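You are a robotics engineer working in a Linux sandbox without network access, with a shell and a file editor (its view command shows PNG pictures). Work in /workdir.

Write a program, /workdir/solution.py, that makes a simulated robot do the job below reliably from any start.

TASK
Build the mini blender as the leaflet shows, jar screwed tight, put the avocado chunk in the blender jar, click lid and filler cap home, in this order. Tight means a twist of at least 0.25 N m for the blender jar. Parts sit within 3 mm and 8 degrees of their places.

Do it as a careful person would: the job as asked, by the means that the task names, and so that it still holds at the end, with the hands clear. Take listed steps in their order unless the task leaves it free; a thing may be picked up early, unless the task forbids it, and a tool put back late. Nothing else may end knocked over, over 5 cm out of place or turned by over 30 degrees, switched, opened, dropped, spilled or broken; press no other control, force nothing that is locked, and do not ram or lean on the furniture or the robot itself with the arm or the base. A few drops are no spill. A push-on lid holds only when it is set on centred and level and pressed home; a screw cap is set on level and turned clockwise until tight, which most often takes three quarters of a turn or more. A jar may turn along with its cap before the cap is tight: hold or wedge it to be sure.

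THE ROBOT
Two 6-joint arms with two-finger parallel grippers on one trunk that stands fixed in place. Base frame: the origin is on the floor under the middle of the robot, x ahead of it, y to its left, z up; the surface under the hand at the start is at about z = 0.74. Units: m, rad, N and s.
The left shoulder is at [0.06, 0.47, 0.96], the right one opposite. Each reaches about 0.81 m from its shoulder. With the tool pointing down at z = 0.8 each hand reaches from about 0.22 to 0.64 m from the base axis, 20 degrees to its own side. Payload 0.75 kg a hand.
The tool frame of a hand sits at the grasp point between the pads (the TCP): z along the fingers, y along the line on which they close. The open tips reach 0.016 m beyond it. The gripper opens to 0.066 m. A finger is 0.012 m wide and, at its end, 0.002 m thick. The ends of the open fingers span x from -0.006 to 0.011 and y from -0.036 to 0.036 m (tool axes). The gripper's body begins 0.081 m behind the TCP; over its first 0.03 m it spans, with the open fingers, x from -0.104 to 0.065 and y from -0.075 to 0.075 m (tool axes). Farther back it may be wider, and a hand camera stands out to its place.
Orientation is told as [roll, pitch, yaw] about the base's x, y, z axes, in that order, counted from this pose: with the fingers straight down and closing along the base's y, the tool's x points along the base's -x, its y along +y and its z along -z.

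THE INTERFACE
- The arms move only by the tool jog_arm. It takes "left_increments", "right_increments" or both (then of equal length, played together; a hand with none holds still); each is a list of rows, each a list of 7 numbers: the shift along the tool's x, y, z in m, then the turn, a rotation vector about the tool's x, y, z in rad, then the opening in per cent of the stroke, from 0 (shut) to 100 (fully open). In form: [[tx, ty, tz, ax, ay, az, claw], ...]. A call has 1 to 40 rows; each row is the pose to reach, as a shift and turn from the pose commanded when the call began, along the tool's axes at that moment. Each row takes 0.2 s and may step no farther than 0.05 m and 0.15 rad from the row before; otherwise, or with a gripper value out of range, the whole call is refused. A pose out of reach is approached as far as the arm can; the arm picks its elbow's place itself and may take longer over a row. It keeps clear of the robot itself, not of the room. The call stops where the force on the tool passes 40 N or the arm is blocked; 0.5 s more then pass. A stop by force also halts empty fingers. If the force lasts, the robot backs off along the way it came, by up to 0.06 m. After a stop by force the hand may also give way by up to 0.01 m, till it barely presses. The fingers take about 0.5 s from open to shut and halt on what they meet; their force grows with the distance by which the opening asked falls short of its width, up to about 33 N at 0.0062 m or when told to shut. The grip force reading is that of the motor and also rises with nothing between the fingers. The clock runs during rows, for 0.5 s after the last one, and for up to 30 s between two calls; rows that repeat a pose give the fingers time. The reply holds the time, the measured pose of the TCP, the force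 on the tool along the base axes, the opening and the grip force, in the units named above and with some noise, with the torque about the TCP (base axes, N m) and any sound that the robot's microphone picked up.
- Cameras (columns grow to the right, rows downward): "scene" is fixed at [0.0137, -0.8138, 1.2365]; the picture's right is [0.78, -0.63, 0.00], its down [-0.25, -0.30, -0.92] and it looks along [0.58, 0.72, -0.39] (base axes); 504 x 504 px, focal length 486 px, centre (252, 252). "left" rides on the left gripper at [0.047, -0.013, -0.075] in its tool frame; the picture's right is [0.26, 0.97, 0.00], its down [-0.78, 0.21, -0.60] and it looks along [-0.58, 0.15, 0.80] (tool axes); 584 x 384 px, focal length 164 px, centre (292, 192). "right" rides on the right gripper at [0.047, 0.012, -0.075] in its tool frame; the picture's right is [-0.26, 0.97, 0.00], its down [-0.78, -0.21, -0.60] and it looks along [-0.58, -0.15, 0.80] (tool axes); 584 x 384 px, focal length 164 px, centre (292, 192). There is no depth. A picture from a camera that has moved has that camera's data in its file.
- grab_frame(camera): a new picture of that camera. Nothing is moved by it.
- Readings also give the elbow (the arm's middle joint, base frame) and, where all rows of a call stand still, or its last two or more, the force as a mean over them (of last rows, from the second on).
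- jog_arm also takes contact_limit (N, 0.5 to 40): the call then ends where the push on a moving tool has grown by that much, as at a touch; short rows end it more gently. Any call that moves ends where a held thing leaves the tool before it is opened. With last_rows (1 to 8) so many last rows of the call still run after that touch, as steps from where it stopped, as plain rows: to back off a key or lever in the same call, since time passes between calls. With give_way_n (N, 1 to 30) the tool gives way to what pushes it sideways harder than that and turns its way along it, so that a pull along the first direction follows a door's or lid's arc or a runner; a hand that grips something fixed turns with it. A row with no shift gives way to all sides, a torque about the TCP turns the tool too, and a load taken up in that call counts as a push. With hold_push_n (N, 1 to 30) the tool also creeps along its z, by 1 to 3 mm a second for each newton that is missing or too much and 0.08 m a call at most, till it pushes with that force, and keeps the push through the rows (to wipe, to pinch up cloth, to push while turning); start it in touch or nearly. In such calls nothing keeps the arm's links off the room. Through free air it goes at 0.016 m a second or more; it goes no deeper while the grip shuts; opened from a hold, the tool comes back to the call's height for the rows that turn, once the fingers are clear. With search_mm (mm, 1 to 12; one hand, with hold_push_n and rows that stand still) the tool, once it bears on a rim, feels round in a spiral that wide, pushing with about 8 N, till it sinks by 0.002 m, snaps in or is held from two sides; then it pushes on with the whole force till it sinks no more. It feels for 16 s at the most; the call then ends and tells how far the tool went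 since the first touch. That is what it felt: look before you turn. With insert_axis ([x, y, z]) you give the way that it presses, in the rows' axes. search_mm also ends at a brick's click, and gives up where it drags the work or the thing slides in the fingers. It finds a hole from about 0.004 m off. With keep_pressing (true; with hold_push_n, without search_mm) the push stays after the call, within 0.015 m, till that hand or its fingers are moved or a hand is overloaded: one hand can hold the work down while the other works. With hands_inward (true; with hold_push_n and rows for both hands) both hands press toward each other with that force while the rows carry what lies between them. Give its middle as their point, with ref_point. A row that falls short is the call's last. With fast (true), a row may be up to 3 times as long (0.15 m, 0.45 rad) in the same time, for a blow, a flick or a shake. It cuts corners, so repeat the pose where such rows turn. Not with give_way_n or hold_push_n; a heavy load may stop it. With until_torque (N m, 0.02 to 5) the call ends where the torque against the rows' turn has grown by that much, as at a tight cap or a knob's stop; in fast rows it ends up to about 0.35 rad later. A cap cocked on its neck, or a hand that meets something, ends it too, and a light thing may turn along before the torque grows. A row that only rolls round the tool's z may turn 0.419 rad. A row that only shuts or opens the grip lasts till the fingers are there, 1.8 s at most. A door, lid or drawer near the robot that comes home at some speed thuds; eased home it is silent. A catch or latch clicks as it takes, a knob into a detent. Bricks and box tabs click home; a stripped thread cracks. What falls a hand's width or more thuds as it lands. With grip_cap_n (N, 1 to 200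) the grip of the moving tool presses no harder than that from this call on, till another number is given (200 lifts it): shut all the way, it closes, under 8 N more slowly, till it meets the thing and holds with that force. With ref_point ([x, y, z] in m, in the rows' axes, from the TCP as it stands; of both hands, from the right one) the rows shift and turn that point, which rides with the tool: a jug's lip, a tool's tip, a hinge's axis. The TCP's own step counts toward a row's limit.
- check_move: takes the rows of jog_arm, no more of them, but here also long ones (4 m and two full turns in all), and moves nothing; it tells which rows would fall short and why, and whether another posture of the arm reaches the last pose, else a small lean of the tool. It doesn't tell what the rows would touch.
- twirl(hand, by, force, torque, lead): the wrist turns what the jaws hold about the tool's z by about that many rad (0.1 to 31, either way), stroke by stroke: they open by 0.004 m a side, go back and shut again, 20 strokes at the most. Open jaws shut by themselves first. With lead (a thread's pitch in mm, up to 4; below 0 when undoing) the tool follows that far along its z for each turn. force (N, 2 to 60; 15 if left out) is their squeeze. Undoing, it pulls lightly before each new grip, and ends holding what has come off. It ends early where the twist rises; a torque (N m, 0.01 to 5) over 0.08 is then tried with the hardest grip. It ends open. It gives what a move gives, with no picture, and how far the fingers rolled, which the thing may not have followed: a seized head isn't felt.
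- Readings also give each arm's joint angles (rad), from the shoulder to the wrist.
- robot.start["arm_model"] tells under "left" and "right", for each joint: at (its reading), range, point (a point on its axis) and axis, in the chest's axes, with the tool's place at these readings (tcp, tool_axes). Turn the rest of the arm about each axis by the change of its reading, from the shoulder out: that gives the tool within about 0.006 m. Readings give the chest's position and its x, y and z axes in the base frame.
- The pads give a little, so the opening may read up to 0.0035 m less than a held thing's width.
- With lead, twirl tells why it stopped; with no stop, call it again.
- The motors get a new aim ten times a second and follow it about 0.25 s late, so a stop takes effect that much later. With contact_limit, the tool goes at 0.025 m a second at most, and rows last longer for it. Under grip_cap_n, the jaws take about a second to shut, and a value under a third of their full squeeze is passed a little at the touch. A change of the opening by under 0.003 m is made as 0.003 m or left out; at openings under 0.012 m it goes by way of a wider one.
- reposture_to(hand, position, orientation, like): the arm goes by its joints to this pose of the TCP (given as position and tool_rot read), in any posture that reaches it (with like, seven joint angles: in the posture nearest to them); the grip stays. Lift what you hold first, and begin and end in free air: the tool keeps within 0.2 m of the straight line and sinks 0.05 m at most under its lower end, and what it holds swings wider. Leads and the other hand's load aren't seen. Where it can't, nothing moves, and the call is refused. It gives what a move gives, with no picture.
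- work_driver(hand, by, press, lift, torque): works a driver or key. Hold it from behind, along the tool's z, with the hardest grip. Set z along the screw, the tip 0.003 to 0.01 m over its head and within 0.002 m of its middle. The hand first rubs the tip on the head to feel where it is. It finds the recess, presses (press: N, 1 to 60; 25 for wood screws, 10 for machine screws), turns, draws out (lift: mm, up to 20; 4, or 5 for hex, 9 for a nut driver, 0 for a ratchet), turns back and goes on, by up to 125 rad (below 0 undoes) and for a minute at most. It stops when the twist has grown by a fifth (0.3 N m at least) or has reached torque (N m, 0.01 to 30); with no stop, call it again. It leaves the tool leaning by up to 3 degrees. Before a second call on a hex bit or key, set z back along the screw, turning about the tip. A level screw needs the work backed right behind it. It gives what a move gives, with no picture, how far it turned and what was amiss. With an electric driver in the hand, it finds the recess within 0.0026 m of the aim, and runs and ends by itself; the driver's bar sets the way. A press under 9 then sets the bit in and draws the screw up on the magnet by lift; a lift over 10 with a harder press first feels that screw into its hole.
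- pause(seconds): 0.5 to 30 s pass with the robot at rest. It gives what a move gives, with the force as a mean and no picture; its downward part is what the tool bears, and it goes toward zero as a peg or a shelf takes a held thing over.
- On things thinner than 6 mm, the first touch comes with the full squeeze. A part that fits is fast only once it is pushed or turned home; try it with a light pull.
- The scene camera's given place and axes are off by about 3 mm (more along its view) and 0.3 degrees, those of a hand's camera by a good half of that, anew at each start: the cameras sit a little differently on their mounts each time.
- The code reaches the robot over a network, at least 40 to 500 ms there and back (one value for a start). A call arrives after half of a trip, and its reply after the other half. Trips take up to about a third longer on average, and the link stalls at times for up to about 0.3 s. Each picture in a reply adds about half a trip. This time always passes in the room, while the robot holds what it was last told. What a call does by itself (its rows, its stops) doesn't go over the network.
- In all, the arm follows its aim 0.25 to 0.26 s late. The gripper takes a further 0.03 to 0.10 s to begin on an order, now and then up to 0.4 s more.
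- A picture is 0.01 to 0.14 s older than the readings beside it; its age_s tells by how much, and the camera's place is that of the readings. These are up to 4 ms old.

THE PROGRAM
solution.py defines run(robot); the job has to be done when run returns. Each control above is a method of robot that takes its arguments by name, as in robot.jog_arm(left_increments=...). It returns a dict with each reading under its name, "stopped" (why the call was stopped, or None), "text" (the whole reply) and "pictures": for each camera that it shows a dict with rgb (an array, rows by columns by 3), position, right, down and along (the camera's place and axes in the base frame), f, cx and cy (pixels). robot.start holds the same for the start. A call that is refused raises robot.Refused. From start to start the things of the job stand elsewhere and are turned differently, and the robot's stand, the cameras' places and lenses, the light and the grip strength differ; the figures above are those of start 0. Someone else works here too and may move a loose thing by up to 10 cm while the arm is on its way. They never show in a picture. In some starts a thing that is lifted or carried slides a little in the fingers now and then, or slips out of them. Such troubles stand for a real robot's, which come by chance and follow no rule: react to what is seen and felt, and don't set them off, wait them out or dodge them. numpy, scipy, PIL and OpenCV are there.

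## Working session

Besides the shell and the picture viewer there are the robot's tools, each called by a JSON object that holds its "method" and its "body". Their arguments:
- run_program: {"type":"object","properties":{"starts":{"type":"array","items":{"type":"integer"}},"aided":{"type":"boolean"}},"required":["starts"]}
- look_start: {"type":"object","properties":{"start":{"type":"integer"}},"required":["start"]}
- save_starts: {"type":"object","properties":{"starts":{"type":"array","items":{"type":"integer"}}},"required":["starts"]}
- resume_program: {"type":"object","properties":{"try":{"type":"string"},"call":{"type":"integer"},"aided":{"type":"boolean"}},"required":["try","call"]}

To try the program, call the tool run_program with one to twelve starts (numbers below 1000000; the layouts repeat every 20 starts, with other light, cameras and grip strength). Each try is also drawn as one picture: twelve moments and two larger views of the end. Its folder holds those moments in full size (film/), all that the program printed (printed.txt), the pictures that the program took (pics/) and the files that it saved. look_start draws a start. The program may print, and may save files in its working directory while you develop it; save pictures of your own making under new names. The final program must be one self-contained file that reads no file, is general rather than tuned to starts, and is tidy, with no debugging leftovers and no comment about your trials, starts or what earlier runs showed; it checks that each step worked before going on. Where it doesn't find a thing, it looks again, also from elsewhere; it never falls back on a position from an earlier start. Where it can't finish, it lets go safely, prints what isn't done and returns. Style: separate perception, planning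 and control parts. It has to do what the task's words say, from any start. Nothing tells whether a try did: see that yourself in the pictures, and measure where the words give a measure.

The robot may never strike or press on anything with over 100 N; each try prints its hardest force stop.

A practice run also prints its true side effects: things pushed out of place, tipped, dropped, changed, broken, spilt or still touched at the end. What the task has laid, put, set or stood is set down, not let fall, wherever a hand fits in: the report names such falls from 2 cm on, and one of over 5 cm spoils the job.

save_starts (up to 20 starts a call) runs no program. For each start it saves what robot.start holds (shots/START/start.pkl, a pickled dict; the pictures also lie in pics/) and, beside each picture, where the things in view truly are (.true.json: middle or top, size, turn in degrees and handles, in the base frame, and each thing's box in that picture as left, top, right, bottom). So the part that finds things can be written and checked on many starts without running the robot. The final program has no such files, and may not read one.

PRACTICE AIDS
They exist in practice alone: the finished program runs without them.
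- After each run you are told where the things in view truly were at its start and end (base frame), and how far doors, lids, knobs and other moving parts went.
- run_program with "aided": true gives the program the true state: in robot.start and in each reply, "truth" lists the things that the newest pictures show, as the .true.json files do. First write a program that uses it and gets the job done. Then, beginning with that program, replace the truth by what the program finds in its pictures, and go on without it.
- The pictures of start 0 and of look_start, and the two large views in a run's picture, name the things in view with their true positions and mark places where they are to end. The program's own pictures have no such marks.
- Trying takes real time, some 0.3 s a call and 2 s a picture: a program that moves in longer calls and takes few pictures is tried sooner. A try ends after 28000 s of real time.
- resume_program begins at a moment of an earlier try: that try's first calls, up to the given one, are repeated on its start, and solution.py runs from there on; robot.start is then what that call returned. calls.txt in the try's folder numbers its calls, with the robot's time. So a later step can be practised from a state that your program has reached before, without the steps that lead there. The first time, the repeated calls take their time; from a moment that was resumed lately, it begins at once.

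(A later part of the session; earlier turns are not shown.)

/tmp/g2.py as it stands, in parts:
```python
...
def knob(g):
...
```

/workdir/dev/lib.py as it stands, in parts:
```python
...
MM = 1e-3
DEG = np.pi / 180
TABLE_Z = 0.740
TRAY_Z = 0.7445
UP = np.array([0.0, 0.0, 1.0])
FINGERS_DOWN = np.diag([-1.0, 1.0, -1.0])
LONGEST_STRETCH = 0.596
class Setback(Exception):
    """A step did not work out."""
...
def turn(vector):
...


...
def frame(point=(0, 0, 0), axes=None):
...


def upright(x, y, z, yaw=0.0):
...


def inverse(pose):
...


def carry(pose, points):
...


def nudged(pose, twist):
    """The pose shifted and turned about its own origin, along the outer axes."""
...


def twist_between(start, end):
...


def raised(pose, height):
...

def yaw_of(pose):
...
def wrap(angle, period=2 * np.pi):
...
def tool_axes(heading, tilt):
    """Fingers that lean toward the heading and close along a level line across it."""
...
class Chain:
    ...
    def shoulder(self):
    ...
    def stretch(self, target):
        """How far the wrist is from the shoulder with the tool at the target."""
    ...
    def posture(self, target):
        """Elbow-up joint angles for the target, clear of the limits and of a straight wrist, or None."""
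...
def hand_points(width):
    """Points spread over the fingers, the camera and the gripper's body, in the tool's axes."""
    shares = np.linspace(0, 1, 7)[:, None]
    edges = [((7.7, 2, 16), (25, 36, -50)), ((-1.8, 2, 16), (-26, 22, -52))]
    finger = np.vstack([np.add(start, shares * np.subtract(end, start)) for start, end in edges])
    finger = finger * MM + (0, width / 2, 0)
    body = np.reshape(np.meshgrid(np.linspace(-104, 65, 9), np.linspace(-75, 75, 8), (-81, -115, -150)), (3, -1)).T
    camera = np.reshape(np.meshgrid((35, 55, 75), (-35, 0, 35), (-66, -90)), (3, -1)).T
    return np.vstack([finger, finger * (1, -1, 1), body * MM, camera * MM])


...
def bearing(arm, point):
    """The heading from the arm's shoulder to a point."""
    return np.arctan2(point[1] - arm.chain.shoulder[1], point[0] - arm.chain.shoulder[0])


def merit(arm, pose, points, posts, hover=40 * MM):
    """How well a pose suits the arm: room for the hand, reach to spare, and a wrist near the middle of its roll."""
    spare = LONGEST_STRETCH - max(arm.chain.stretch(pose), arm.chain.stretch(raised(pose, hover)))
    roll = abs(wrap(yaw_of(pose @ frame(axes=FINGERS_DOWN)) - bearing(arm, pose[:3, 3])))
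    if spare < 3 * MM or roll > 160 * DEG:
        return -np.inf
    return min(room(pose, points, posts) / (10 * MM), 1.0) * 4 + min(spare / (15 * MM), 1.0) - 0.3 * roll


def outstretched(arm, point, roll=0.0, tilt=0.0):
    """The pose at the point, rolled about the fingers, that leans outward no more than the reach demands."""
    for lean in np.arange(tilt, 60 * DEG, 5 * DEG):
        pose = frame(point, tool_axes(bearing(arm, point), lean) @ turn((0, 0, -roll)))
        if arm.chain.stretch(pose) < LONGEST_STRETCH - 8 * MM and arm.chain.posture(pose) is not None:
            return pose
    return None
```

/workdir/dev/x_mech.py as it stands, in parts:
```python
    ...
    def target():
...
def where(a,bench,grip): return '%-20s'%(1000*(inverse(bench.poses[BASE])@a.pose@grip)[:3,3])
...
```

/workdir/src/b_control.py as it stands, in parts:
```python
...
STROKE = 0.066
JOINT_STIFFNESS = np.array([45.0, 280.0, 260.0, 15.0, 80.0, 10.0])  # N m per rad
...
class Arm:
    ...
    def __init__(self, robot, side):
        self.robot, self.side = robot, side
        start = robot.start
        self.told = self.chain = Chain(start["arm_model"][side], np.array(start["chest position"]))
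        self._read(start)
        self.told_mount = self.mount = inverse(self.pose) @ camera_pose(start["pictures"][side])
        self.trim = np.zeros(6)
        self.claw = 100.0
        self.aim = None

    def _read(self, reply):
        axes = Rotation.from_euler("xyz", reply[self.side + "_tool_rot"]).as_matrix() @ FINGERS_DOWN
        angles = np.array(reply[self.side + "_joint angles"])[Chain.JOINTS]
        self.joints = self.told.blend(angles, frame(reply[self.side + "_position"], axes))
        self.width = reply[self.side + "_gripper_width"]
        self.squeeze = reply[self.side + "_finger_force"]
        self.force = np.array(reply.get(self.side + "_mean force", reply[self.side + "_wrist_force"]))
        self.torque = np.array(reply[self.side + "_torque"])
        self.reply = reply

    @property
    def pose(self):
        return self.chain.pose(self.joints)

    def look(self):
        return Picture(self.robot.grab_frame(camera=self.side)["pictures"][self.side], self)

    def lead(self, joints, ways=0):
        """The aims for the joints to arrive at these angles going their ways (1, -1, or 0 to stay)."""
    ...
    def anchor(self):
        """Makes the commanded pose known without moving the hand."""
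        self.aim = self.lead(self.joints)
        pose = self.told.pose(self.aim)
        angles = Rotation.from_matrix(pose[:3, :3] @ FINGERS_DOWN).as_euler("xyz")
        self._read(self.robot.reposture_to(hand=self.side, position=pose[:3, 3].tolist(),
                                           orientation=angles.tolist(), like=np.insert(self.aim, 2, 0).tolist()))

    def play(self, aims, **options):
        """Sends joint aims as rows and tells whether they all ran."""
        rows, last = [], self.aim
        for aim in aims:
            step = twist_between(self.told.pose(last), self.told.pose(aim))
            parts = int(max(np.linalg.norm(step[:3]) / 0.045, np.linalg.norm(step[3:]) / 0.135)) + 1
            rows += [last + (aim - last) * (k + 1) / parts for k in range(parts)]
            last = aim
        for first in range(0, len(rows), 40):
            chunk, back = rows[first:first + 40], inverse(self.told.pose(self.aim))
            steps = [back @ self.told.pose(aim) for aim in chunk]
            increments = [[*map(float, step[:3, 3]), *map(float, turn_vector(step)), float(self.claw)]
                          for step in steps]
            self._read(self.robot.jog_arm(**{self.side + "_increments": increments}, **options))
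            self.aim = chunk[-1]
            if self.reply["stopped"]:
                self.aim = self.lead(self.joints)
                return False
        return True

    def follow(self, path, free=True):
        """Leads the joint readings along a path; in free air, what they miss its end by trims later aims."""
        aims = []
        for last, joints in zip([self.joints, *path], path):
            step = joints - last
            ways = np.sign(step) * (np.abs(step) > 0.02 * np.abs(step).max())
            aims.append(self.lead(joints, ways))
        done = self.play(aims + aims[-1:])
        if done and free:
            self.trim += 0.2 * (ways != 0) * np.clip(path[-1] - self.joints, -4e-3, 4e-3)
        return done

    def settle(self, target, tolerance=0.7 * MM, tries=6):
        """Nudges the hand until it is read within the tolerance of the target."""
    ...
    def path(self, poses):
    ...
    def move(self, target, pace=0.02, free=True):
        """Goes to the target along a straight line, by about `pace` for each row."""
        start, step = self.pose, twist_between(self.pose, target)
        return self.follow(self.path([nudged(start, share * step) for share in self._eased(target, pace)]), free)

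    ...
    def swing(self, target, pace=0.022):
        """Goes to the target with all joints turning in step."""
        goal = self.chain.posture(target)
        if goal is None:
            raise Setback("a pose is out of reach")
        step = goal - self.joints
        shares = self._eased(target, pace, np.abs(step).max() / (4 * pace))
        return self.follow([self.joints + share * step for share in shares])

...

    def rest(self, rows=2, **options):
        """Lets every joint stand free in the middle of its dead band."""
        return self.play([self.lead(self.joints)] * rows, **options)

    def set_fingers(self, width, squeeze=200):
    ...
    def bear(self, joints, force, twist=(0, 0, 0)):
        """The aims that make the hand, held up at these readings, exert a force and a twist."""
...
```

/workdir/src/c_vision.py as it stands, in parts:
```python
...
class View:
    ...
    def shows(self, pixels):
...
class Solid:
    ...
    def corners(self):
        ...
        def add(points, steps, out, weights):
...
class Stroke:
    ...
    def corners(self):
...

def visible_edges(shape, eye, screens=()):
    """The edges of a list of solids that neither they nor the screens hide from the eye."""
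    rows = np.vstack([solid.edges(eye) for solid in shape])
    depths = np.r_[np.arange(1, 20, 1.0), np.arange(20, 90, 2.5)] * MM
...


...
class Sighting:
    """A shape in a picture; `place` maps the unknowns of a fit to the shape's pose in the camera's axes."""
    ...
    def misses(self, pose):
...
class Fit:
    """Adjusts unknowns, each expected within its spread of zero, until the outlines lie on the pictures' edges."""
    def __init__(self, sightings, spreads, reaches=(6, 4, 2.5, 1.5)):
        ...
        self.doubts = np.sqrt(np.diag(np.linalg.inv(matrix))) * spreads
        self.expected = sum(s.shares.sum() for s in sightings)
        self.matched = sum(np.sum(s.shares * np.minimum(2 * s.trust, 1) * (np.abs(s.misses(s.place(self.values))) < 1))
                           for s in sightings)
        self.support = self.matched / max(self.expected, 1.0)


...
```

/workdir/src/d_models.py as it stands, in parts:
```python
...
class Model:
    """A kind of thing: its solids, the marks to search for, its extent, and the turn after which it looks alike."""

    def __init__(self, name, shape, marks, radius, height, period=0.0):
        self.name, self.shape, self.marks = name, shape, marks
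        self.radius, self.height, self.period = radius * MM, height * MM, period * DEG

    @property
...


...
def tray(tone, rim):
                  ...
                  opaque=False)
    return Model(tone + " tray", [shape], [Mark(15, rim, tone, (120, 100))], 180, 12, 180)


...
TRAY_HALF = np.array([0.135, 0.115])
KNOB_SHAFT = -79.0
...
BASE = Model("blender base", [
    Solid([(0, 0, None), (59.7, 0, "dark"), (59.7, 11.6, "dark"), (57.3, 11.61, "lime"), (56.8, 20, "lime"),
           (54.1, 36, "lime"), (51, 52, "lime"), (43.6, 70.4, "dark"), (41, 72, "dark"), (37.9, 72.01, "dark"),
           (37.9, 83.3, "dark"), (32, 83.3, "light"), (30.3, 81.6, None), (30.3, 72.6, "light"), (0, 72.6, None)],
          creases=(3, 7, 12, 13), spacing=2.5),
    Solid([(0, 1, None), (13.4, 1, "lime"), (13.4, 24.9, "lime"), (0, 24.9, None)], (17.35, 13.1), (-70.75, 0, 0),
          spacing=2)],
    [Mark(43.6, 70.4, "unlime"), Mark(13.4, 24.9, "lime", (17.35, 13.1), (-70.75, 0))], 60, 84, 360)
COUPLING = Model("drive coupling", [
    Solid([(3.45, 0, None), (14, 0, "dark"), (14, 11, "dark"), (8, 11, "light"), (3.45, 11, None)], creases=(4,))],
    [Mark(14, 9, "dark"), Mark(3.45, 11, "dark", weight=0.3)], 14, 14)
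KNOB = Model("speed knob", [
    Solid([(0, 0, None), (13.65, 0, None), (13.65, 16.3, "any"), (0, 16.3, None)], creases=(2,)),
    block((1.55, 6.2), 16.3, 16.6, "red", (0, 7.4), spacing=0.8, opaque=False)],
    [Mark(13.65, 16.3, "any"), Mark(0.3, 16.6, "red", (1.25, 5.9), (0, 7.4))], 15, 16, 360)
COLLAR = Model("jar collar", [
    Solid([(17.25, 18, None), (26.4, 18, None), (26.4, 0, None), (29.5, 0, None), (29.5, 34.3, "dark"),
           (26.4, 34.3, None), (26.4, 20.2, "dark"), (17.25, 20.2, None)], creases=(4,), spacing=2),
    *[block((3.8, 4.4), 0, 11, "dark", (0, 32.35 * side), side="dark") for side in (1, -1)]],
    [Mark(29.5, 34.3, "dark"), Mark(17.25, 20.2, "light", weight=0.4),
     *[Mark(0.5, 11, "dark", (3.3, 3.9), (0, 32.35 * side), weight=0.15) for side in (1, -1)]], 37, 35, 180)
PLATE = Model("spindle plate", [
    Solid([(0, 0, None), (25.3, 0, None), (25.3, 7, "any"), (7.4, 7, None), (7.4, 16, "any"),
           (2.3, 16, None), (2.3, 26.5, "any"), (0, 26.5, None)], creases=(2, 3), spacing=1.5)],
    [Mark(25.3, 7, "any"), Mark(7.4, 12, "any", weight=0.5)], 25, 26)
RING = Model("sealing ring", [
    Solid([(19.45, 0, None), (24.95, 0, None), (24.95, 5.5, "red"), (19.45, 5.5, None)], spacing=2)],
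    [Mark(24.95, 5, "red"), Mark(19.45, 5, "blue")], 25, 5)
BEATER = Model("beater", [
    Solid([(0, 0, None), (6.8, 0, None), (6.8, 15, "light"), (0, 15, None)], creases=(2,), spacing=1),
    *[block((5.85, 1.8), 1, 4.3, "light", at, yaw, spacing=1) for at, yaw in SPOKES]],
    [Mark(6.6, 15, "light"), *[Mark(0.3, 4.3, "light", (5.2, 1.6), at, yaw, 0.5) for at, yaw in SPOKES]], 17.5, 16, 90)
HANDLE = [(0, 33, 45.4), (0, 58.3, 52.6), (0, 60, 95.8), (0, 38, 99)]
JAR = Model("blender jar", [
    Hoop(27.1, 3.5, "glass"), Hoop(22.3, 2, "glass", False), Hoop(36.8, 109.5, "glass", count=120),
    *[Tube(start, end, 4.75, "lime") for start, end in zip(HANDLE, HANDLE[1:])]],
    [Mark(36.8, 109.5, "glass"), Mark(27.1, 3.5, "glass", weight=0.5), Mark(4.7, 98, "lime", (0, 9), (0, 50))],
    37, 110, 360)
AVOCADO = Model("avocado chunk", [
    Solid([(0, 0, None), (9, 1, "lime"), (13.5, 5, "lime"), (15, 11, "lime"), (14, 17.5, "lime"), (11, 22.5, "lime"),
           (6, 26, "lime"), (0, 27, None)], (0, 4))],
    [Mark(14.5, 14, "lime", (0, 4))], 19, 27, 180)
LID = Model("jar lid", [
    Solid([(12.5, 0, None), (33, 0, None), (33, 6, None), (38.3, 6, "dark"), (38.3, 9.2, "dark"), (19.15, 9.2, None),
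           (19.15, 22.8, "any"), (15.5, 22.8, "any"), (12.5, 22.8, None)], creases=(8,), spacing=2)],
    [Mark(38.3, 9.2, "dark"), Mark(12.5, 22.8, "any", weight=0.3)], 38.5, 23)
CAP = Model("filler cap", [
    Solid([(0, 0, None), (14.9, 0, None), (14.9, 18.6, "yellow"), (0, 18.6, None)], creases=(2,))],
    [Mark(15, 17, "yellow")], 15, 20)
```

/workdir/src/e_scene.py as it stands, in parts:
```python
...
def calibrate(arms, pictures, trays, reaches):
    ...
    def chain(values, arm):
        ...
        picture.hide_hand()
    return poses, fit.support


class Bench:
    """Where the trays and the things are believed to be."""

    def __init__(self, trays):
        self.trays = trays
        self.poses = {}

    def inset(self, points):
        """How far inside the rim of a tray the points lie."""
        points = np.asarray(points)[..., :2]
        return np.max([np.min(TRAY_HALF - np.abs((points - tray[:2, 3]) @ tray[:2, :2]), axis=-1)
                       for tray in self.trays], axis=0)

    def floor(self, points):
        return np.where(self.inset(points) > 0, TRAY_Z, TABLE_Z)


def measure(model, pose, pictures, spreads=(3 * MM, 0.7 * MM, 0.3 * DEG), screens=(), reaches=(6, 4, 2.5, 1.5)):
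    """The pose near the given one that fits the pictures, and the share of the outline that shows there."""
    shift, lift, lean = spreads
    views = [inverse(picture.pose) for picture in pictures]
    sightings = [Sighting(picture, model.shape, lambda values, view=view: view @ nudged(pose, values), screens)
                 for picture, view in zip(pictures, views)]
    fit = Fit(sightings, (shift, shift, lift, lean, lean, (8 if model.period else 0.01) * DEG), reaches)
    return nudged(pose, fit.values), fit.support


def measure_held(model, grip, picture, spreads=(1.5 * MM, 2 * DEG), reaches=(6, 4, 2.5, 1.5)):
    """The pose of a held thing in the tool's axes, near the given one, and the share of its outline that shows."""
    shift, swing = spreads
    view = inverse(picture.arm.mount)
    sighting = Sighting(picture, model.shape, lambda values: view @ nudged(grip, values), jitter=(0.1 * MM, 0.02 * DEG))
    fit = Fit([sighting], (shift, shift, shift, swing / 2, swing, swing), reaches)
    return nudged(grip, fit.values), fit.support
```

View /tmp/a.png

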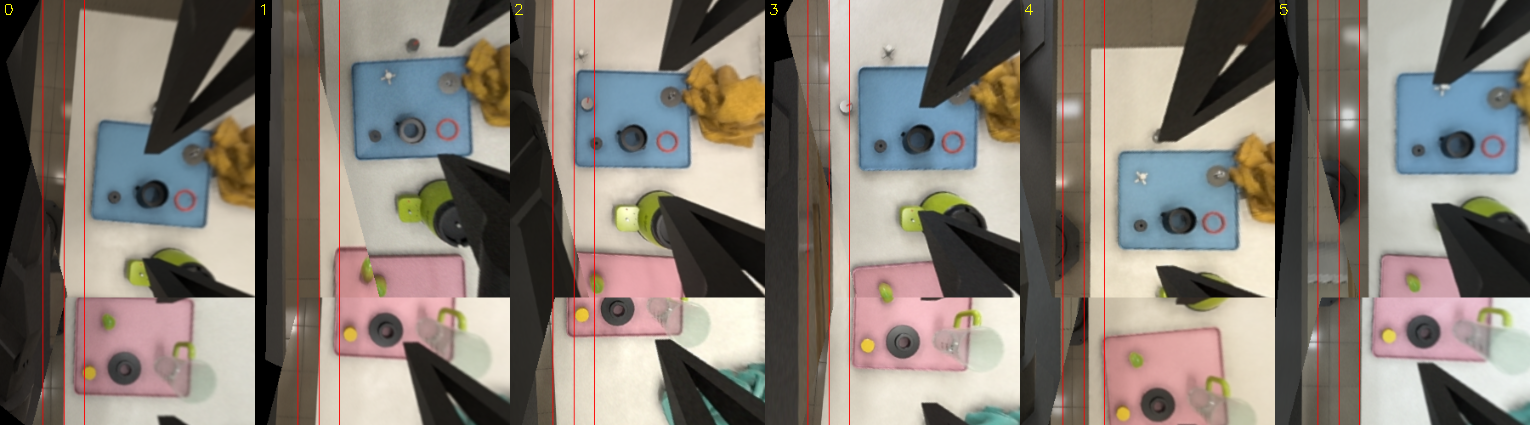

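```bash
cd /workdir; python3 - <<'E'
import re
# ---------------- control
s=open('src/b_control.py').read()
s=s.replace('''        self.aim = None

''','''        self.aim = None
        self.load = None  # the range of the opening while the hand holds something
        self.clicks = 0

''',1)
s=s.replace('''        self.reply = reply
''','''        self.reply = reply

    def _call(self, control, **arguments):
        try:
            self._read(control(**arguments))
        except self.robot.Refused as refusal:
            raise Setback(f"the robot refused a move ({refusal})") from refusal
        self.clicks += any("heard" in line and ("snap" in line or "click" in line)
                           for line in self.reply["text"].splitlines())
''',1)
s=s.replace('''        self.aim = self.lead(self.joints)
        pose = self.told.pose(self.aim)
        angles = Rotation.from_matrix(pose[:3, :3] @ FINGERS_DOWN).as_euler("xyz")
        self._read(self.robot.reposture_to(hand=self.side, position=pose[:3, 3].tolist(),
                                           orientation=angles.tolist(), like=np.insert(self.aim, 2, 0).tolist()))
''','''        self.aim = self.lead(self.joints)
        pose = self.told.pose(self.aim)
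        angles = Rotation.from_matrix(pose[:3, :3] @ FINGERS_DOWN).as_euler("xyz")
        self._call(self.robot.reposture_to, hand=self.side, position=pose[:3, 3].tolist(),
                   orientation=angles.tolist(), like=np.insert(self.aim, 2, 0).tolist())
''',1)
s=s.replace('''            self._read(self.robot.jog_arm(**{self.side + "_increments": increments}, **options))
            self.aim = chunk[-1]
            if self.reply["stopped"]:
                self.aim = self.lead(self.joints)
                return False
        return True
''','''            self._call(self.robot.jog_arm, **{self.side + "_increments": increments}, **options)
            self.aim, stopped = chunk[-1], self.reply["stopped"]
            if stopped:
                self.anchor()
            if self.load and not self.load[0] < self.width < self.load[1]:
                self.load = None
                raise Setback("it slipped out of the fingers")
            if stopped:
                return False
        return True
''',1)
s=s.replace('''        done = self.play(aims + aims[-1:])
        if done and free:
            self.trim += 0.2 * (ways != 0) * np.clip(path[-1] - self.joints, -4e-3, 4e-3)
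        return done
''','''        done = self.play(aims + aims[-1:])
        if free:
            if not done:
                raise Setback("the arm was stopped on its way")
            self.trim += 0.2 * (ways != 0) * np.clip(path[-1] - self.joints, -4e-3, 4e-3)
''',1)
s=s.replace("        return self.follow(self.path([nudged","        self.follow(self.path([nudged").replace("        return self.follow([self.joints","        self.follow([self.joints")
s=s.replace('''    def rest(self, rows=2, **options):
        """Lets every joint stand free in the middle of its dead band."""
        return self.play([self.lead(self.joints)] * rows, **options)
''','''    def rest(self):
        """Lets every joint stand free in the middle of its dead band."""
        self.play([self.lead(self.joints)] * 2)
''')
s+='''
    def press(self, force):
        """Pushes straight down, free to slide sideways."""
        self.play([self.bear(self.joints, -force * UP)] * 3)

    def lower(self, target):
        """Goes down to the target in short steps until something bears the hand; tells how far above it that is."""
        gap = self.pose[2, 3] - target[2, 3]
        while gap > -2 * MM:
            gap -= 4 * MM
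            self.move(raised(target, gap), 3 * MM, free=False)
            if self.force[2] > 6:
                break
        for _ in range(4):
            height = self.pose[2, 3]
            self.press(5)
            if height - self.pose[2, 3] < 0.5 * MM:
                break
        return self.pose[2, 3] - target[2, 3]

    @property
    def twist(self):
        """The clockwise twist that the hand exerts, by the torque reading and by how far the wrist trails."""
        return (self.torque[2] + JOINT_STIFFNESS[5] * (self.joints[5] - self.aim[5]) - 0.1) / 2
'''
open('src/b_control.py','w').write(s)

# ---------------- vision
s=open('src/c_vision.py').read()
s=s.replace('''def visible_edges(''','''class Screen:
    """A solid at a pose, in the way of something else."""

    def __init__(self, solid, pose):
        self.solid, self.back, self.opaque = solid, inverse(pose), solid.opaque

    def contains(self, points):
        return self.solid.contains(carry(self.back, points))


def visible_edges(''',1)
s=s.replace('''        self.expected = sum(s.shares.sum() for s in sightings)
        self.matched = sum(np.sum(s.shares * np.minimum(2 * s.trust, 1) * (np.abs(s.misses(s.place(self.values))) < 1))
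                           for s in sightings)
        self.support = self.matched / max(self.expected, 1.0)
''','''
    def support(self, sightings=None):
        """The share of the outlines that lies on edges; short outlines count for less."""
        expected = matched = 0.0
        for sighting in sightings or self.sightings:
            close = np.abs(sighting.misses(sighting.place(self.values))) < 1
            expected += sighting.shares.sum()
            matched += np.sum(sighting.shares * np.minimum(2 * sighting.trust, 1) * close)
        return matched / max(expected, 20.0)
''',1)
open('src/c_vision.py','w').write(s)

# ---------------- models
s=open('src/d_models.py').read()
s=s.replace('''    """A kind of thing: its solids, the marks to search for, its extent, and the turn after which it looks alike."""

    def __init__(self, name, shape, marks, radius, height, period=0.0):
        self.name, self.shape, self.marks = name, shape, marks
        self.radius, self.height, self.period = radius * MM, height * MM, period * DEG
''','''    """A kind of thing.

    It has solids, marks to search for, posts (x, y, radius, top) that cover the room it takes, and a turn after
    which it looks alike (none if it is round).
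    """

    def __init__(self, name, shape, marks, posts, period=0.0):
        self.name, self.shape, self.marks = name, shape, marks
        self.posts, self.period = np.array(posts) * MM, period * DEG
        self.radius, self.height = self.posts[0, 2], self.posts[:, 3].max()
        self.corners = np.vstack([solid.corners() for solid in shape])
''')
for a,b in (('180, 12, 180)','[(0, 0, 180, 12)], 180)'),
 ('], 60, 84, 360)','],\n    [(0, 0, 60, 12), (0, 0, 56, 32), (0, 0, 53, 52), (0, 0, 48, 68), (0, 0, 40, 84), (-75, 0, 32, 25)], 360)'),
 ('], 14, 14)','], [(0, 0, 14, 14)])'),('], 15, 16, 360)','], [(0, 0, 14, 16.5)], 360)'),
 ('], 37, 35, 180)','],\n    [(0, 0, 30, 35), (0, 32, 6, 11), (0, -32, 6, 11)], 180)'),('], 25, 26)','], [(0, 0, 25, 7), (0, 0, 7, 26.5)])'),
 ('], 25, 5)','], [(0, 0, 25, 5.5)])'),('], 17.5, 16, 90)','],\n    [(0, 0, 17.5, 4.5), (0, 0, 7, 16)], 90)'),
 ('    37, 110, 360)','    [(0, 0, 37, 110), (0, 45, 8, 104), (0, 58, 8, 102)], 360)'),('], 19, 27, 180)','], [(0, 0, 19, 27)], 180)'),
 ('], 38.5, 23)','], [(0, 0, 38.5, 9.5), (0, 0, 19.5, 23)])'),('], 15, 20)','], [(0, 0, 15, 20)])')):
    assert s.count(a)==1,a; s=s.replace(a,b)
open('src/d_models.py','w').write(s)

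# ---------------- scene
s=open('src/e_scene.py').read()
s=s[:s.index('class Bench')].replace('fit.support','fit.support()')
s+='''class Bench:
    """Where the trays and the things are believed to be: loose ones in the room, fitted ones on the base."""

    def __init__(self, trays):
        self.trays = trays
        self.loose = {}
        self.fitted = {}

    def things(self):
        base = self.loose.get(BASE)
        fitted = {} if base is None else {model: base @ pose for model, pose in self.fitted.items()}
        return {**self.loose, **fitted}

    def posts(self, but=()):
        """Upright posts (x, y, radius, top) that cover the things."""
        rows = [np.zeros((0, 4))]
        for model, pose in self.things().items():
            if model not in but:
                tops = carry(pose, model.posts[:, [0, 1, 3]])
                rows.append(np.c_[tops[:, :2], model.posts[:, 2], tops[:, 2]])
        return np.vstack(rows)

    def inset(self, points):
        """How far inside the rim of a tray the points lie."""
        points = np.asarray(points)[..., :2]
        return np.max([np.min(TRAY_HALF - np.abs((points - tray[:2, 3]) @ tray[:2, :2]), axis=-1)
                       for tray in self.trays], axis=0)

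    def floor(self, points):
        return np.where(self.inset(points) > 0, TRAY_Z, TABLE_Z)


WIDE = (12, 8, 4, 2.5, 1.5)
NARROW = (6, 4, 2.5, 1.5)


def measure(model, pose, pictures, spreads=(3 * MM, 0.7 * MM, 0.3 * DEG), reaches=NARROW):
    """The pose near the given one that fits the pictures, and the share of the outline that shows there."""
    shift, lift, lean = spreads
    sightings = [Sighting(picture, model.shape, lambda values, view=inverse(picture.pose): view @ nudged(pose, values))
                 for picture in pictures]
    fit = Fit(sightings, (shift, shift, lift, lean, lean, (8 if model.period else 0.01) * DEG), reaches)
    return nudged(pose, fit.values), fit.support()


def measure_held(model, grip, picture, spreads=(2 * MM, 3 * DEG), reaches=NARROW):
    """The pose of a held thing in the tool's axes, near the given one, and the share of its outline that shows."""
    shift, swing = spreads
    view = inverse(picture.arm.mount)
    sighting = Sighting(picture, model.shape, lambda values: view @ nudged(grip, values), jitter=(0.1 * MM, 0.02 * DEG))
    fit = Fit([sighting], (shift, shift, shift, swing / 2, swing, swing), reaches)
    return nudged(grip, fit.values), fit.support()


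def measure_stack(bench, model, pictures, play=(0.8 * MM, 0.3 * MM, 0.3 * DEG), reaches=NARROW):
    """Fits the base and a thing that sits on it with some play.

    Gives the base's pose, the thing's pose on it, the share of all outlines that shows, and that of the thing's.
    """
    base, poses = bench.loose[BASE], {BASE: np.eye(4), **bench.fitted}
    shift, lift, lean = play

    def own_pose(member, values):
        return nudged(poses[member], values[6:]) if member is model and member is not BASE else poses[member]

    def sighting(picture, member):
        view, back = inverse(picture.pose), inverse(poses[member])
        screens = [Screen(solid, back @ pose) for other, pose in poses.items() if other is not member
                   for solid in other.shape]
        return Sighting(picture, member.shape, lambda values: view @ nudged(base, values[:6]) @ own_pose(member, values),
                        screens)

    own = [sighting(picture, model) for picture in pictures]
    others = [sighting(picture, member) for picture in pictures for member in (BASE, COLLAR)
              if member in poses and member is not model]
    spreads = [2.5 * MM, 2.5 * MM, 0.6 * MM, 0.2 * DEG, 0.2 * DEG, 1.5 * DEG]
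    fit = Fit(own + others, spreads + [shift, shift, lift, lean, lean, (5 if model.period else 0.01) * DEG], reaches)
    return nudged(base, fit.values[:6]), own_pose(model, fit.values), fit.support(), fit.support(own)


def greenness(picture, centre, radius):
    """The share of a level disc that looks green."""
    steps = np.linspace(-radius, radius, 15)
    offsets = np.array([(x, y, 0) for x in steps for y in steps if np.hypot(x, y) <= radius])
    colours, shown = picture.plan(centre + offsets)
    green = colours[:, 1] - colours[:, 2] > 0.2 * colours[:, 1] + 5
    return np.sum(green & shown) / max(shown.sum(), 0.5 * len(offsets))
'''
open('src/e_scene.py','w').write(s)
E
cat > src/f_plan.py <<'E'


# ======================================================================================
# Planning: grasps and room for the hand
# ======================================================================================

TIP = np.array([2.9, 0.0, 16.0]) * MM  # the middle of the fingertips, in the tool's axes
TIP_HALF_WIDTH = 4.7 * MM
BEST_MERIT = 5.0
TILT_COST = 0.1 / DEG


def hand_pose(point, heading, tilt, behind=0.0):
    """The pose that has the point between the fingertips, or that far behind them."""
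    axes = tool_axes(heading, tilt)
    return frame(point - axes @ (TIP - behind * UP), axes)


def hand_points(width):
    """Points spread over the fingers, the camera and the gripper's body, in the tool's axes."""
    shares = np.linspace(0, 1, 7)[:, None]
    edges = [((7.7, 2, 16), (25, 36, -50)), ((-1.8, 2, 16), (-26, 22, -52))]
    finger = np.vstack([np.add(start, shares * np.subtract(end, start)) for start, end in edges])
    finger = finger * MM + (0, width / 2, 0)
    body = np.reshape(np.meshgrid(np.linspace(-104, 65, 9), np.linspace(-75, 75, 8), (-81, -115)), (3, -1)).T
    camera = np.reshape(np.meshgrid((35, 55, 75), (-35, 0, 35), (-66, -90)), (3, -1)).T
    return np.vstack([finger, finger * (1, -1, 1), body * MM, camera * MM])


def room(points, posts):
    """The least distance between points and upright posts (x, y, radius, top)."""
    aside = np.linalg.norm(points[:, None, :2] - posts[:, :2], axis=2) - posts[:, 2]
    return np.maximum(aside, points[:, 2:] - posts[:, 3]).min(initial=1.0)


def bearing(arm, point):
    """The heading from the arm's shoulder to a point."""
    return np.arctan2(point[1] - arm.chain.shoulder[1], point[0] - arm.chain.shoulder[0])


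def distance(arm, point):
    return np.linalg.norm(point[:2] - arm.chain.shoulder[:2])


def merit(arm, pose, points, posts, hover=45 * MM):
    """How well a pose suits the arm: room for the hand, reach to spare, and a wrist near the middle of its roll."""
    spare = LONGEST_STRETCH - max(arm.chain.stretch(pose), arm.chain.stretch(raised(pose, hover)))
    roll = abs(wrap(yaw_of(pose @ frame(axes=FINGERS_DOWN)) - bearing(arm, pose[:3, 3])))
    if spare < 4 * MM or roll > 155 * DEG:
        return -np.inf
    return 4 * min(room(carry(pose, points), posts) / (8 * MM), 1.0) + min(spare / (15 * MM), 1.0) - 0.3 * roll


def outstretched(arm, point, roll=0.0, tilt=0.0):
    """The pose at the point, rolled about the fingers, that leans outward no more than the reach demands."""
    for lean in np.arange(tilt, 60 * DEG, 5 * DEG):
        pose = frame(point, tool_axes(bearing(arm, point), lean) @ turn((0, 0, -roll)))
        if arm.chain.stretch(pose) < LONGEST_STRETCH - 8 * MM and arm.chain.posture(pose) is not None:
            return pose
    return None


def mouth_tilt(arm, mouth):
    """The least tilt at which the fingertips reach a point a little above the jar's mouth."""
    for tilt in np.arange(0, 50) * DEG:
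        pose = hand_pose(mouth, bearing(arm, mouth), tilt, -20 * MM)
        if arm.chain.stretch(pose) < LONGEST_STRETCH - 3 * MM:
            return tilt
    return np.inf


class Part:
    """How a thing is taken and fitted (mm).

    It sits at `seat` in the base's frame, on its `host`, which it may first touch `entry` above there. The fingers
    come with the `opening` and hold it `tip` above its foot, where it is as wide as `width`. A push fit has a
    `pad`, the opening and height at which the fingertips bear on its top. A keyed part fits only at its own turn.
    """

    squeeze = 200
    closing = 0.0

    def __init__(self, model, host, seat, entry, opening, tip, width, pad=None, keyed=False):
        self.model, self.host, self.seat, self.entry = model, host, np.array(seat) * MM, entry * MM
        self.opening, self.tip, self.width = opening * MM, tip * MM, width * MM
        self.pad = pad and np.array(pad) * MM
        self.keyed = keyed
        self.spins = np.arange(0, 2 * np.pi - 0.01, model.period if keyed else 15 * DEG)

    @property
    def load(self):
        return self.width - 7 * MM, self.width + 4 * MM

    @property
    def release(self):
        return min(self.width + 10 * MM, STROKE)

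    def grasps(self, heading, tilt):
        """Poses of the hand in the thing's frame."""
        behind = 4 * MM
        height = self.tip + behind * np.cos(tilt) + TIP_HALF_WIDTH * np.sin(tilt)
        return [hand_pose(height * UP, heading, tilt, behind)]

    def settled(self, grip):
        """The thing's pose in the tool's axes once the fingers have centred it."""
        grip = grip.copy()
        grip[1, 3] = 0
        return grip

    def seat_pose(self, bench):
        """Where it is to sit: upright, and in line with its host as that was last seen."""
        base = bench.loose[BASE]
        point = carry(base, self.seat)
        if self.host is not BASE:
            top = carry(base @ bench.fitted[self.host], self.host.height * UP)
            point[:2] = top[:2]
        return upright(*point, yaw_of(base))


class RingPart(Part):
    """A soft ring, held from inside by fingers that spread."""

    closing = 33.5 * MM

    @property
    def load(self):
        return self.width - 4 * MM, self.closing - MM

    @property
    def release(self):
        return self.opening


class JarPart(Part):
    """A jar too wide for the hand, pinched by its slanting wall."""

    SLANT = 4.7 * DEG
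    WALL = 34.8 * MM  # the radius of the wall's middle at the rim

    @property
    def load(self):
        return 1.2 * MM, 8 * MM

    @property
    def release(self):
        return 18 * MM

    def grasps(self, heading, tilt):
        depth = (self.model.height - self.tip) / 2
        along = np.array([np.cos(heading), np.sin(heading), 0])
        poses = []
        for side in (1, -1):
            outward = side * np.cross(UP, along)
            if outward[1] < np.cos(50 * DEG):
                point = (self.tip + depth) * UP + (self.WALL - depth * np.tan(self.SLANT)) * outward
                poses.append(frame(point, turn(-side * self.SLANT * along)) @ hand_pose(0, heading, tilt, depth))
        return poses

    def settled(self, grip):
        return grip


class ChunkPart(Part):
    """Soft food, held gently by its long sides."""

    squeeze = 4

    @property
    def load(self):
        return 18 * MM, 40 * MM

    def grasps(self, heading, tilt):
        return super().grasps(heading, tilt) if abs(np.cos(heading)) < np.sin(16 * DEG) else []


PARTS = [
    Part(COUPLING, BASE, (0, 0, 72), 10, 46, 3.5, 27, pad=(18, 14), keyed=False),
    Part(KNOB, BASE, (KNOB_SHAFT, 0, 25.7), 8, 46, 4, 28.6, pad=(12, 16.3), keyed=True),
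    Part(COLLAR, BASE, (0, 0, 72), 11.5, 66, 16, 58.1, keyed=True),
    Part(PLATE, COLLAR, (0, 0, 86.5), 20.5, 32, 8.5, 13.4),
    RingPart(RING, COLLAR, (0, 0, 93), 14, 24, 0.8, 30),
    Part(BEATER, PLATE, (0, 0, 105), 8, 32, 6, 12.7, pad=(5, 16)),
]
JAR_PART = JarPart(JAR, COLLAR, (0, 0, 103), 18, 24, 88, 2.9)
CHUNK_PART = ChunkPart(AVOCADO, JAR, (0, 0, 121), 87, 52, 9, 28)
TOP_PARTS = [
    Part(LID, JAR, (0, 0, 201), 7, 58, 11, 38.9, pad=(54, 9.2)),
    Part(CAP, LID, (0, 0, 217.5), 6.5, 48, 12, 28.3, pad=(12, 20)),
]
TIGHT_SEAT = 98 * MM  # how high the jar's foot is once it is screwed down


def grasp_options(arms, bench, part):
    """Ways to take a loose thing, best first: their worth, the arm and the hand's pose."""
    pose, points, posts = bench.loose[part.model], hand_points(part.opening), bench.posts([part.model])
    options = []
    for arm in arms:
        for heading in bearing(arm, pose[:3, 3]) - yaw_of(pose) + np.arange(-150, 151, 10) * DEG:
            for tilt in np.arange(0, 46, 3) * DEG:
                for hand in part.grasps(heading, tilt):
                    options.append((merit(arm, pose @ hand, points, posts) - TILT_COST * tilt, arm, pose @ hand))
    return sorted([option for option in options if option[0] > -np.inf], key=lambda option: -option[0])


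def plan_fitting(arms, bench, part):
    """The arm, the hand's pose to take the thing and its turn on the seat, such that both ends suit the arm."""
    seat, points = part.seat_pose(bench), hand_points(part.release)
    posts = bench.posts([part.model, *bench.fitted] + [BASE] * (part.model is not KNOB))
    best, plan = -np.inf, None
    for worth, arm, hand in grasp_options(arms, bench, part):
        if worth + BEST_MERIT <= best:
            break
        reach = inverse(bench.loose[part.model]) @ hand
        for spin in part.spins:
            end = seat @ upright(0, 0, 0, spin) @ reach
            total = worth + merit(arm, end, points, posts, part.entry + 25 * MM)
            if total > best and all(arm.chain.posture(pose) is not None for pose in (hand, end)):
                best, plan = total, (arm, hand, spin)
    if plan is None:
        raise Setback("no arm can both take it and fit it")
    return plan


def plan_filling(arms, bench, part, mouth):
    """The arm and the hand's pose to take the chunk, favouring the arm that dips more steeply into the jar."""
    costs = {arm: 2 * TILT_COST * mouth_tilt(arm, mouth) for arm in arms}
    options = sorted(grasp_options(arms, bench, part), key=lambda option: costs[option[1]] - option[0])
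    for _, arm, hand in options:
        if costs[arm] < np.inf and arm.chain.posture(hand) is not None:
            return arm, hand
    raise Setback("no arm can both take it and reach the jar")


def strain(arms, point):
    """By how much a place for the base is too far for upright work: low for the left arm, high for the right."""
    return max(distance(arms[0], point) - 0.57, distance(arms[1], point) - 0.545)


def work_place(arms, bench):
    """The place that the arms reach best among those to which the base slides freely, or None if it is there."""
    base, posts = bench.loose[BASE], bench.posts([BASE, *bench.fitted])
    outline = BASE.corners[BASE.corners[:, 2] < 13 * MM][::2]

    def leeway(pose):
        points = carry(pose, outline)
        return min(-bench.inset(points).max(), room(points, posts) - 10 * MM)

    nearest = bench.trays[0][0, 3] - TRAY_HALF[0] + 50 * MM  # the table is known to reach as far as the tray
    places = [upright(x, base[1, 3] + y, base[2, 3]) for x in nearest + np.arange(0, 0.12, 0.01)
              for y in np.arange(-0.1, 0.1, 0.005)]
    needed = min(leeway(base) - MM, 10 * MM)
    for place in sorted(places, key=lambda place: strain(arms, place[:3, 3])):
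        if strain(arms, place[:3, 3]) > strain(arms, base[:3, 3]) - 15 * MM:
            break
        step = twist_between(base, place)
        if all(leeway(nudged(base, share * step)) >= needed for share in np.linspace(0.1, 1, 10)):
            return place
    return None


def housing_grasp(base, tilt):
    """The hand's pose to hold the base by the housing of its knob."""
    return base @ hand_pose(np.array([-80, 0, 8]) * MM, 0.0, tilt)


def plan_drag(arms, bench, place):
    """The arm and its tilt to draw the base to a place."""
    for tilt in np.arange(15, 60, 5) * DEG:
        poses = [raised(housing_grasp(base, tilt), lift) for base in (bench.loose[BASE], place) for lift in (0, 0.06)]
        arm = min(arms, key=lambda arm: max(arm.chain.stretch(pose) for pose in poses))
        if all(arm.chain.stretch(pose) < LONGEST_STRETCH - 8 * MM for pose in poses):
            return arm, tilt
    raise Setback("no arm reaches the base")


def passing_height(bench, start, end, hang):
    """How high the tool has to be on its way for all that hangs below it to pass over the things."""
    posts, way = bench.posts(), end[:2] - start[:2]
    shares = np.clip((posts[:, :2] - start[:2]) @ way / max(way @ way, 1e-9), 0, 1)
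    aside = np.linalg.norm(posts[:, :2] - start[:2] - np.outer(shares, way), axis=1) - posts[:, 2]
    return posts[aside < 0.13, 3].max(initial=TABLE_Z + 45 * MM) + hang + 20 * MM
E
sed -i 's/, pad=(18, 14), keyed=False)/, pad=(18, 14))/' src/f_plan.py
```

```text
(no output)
```

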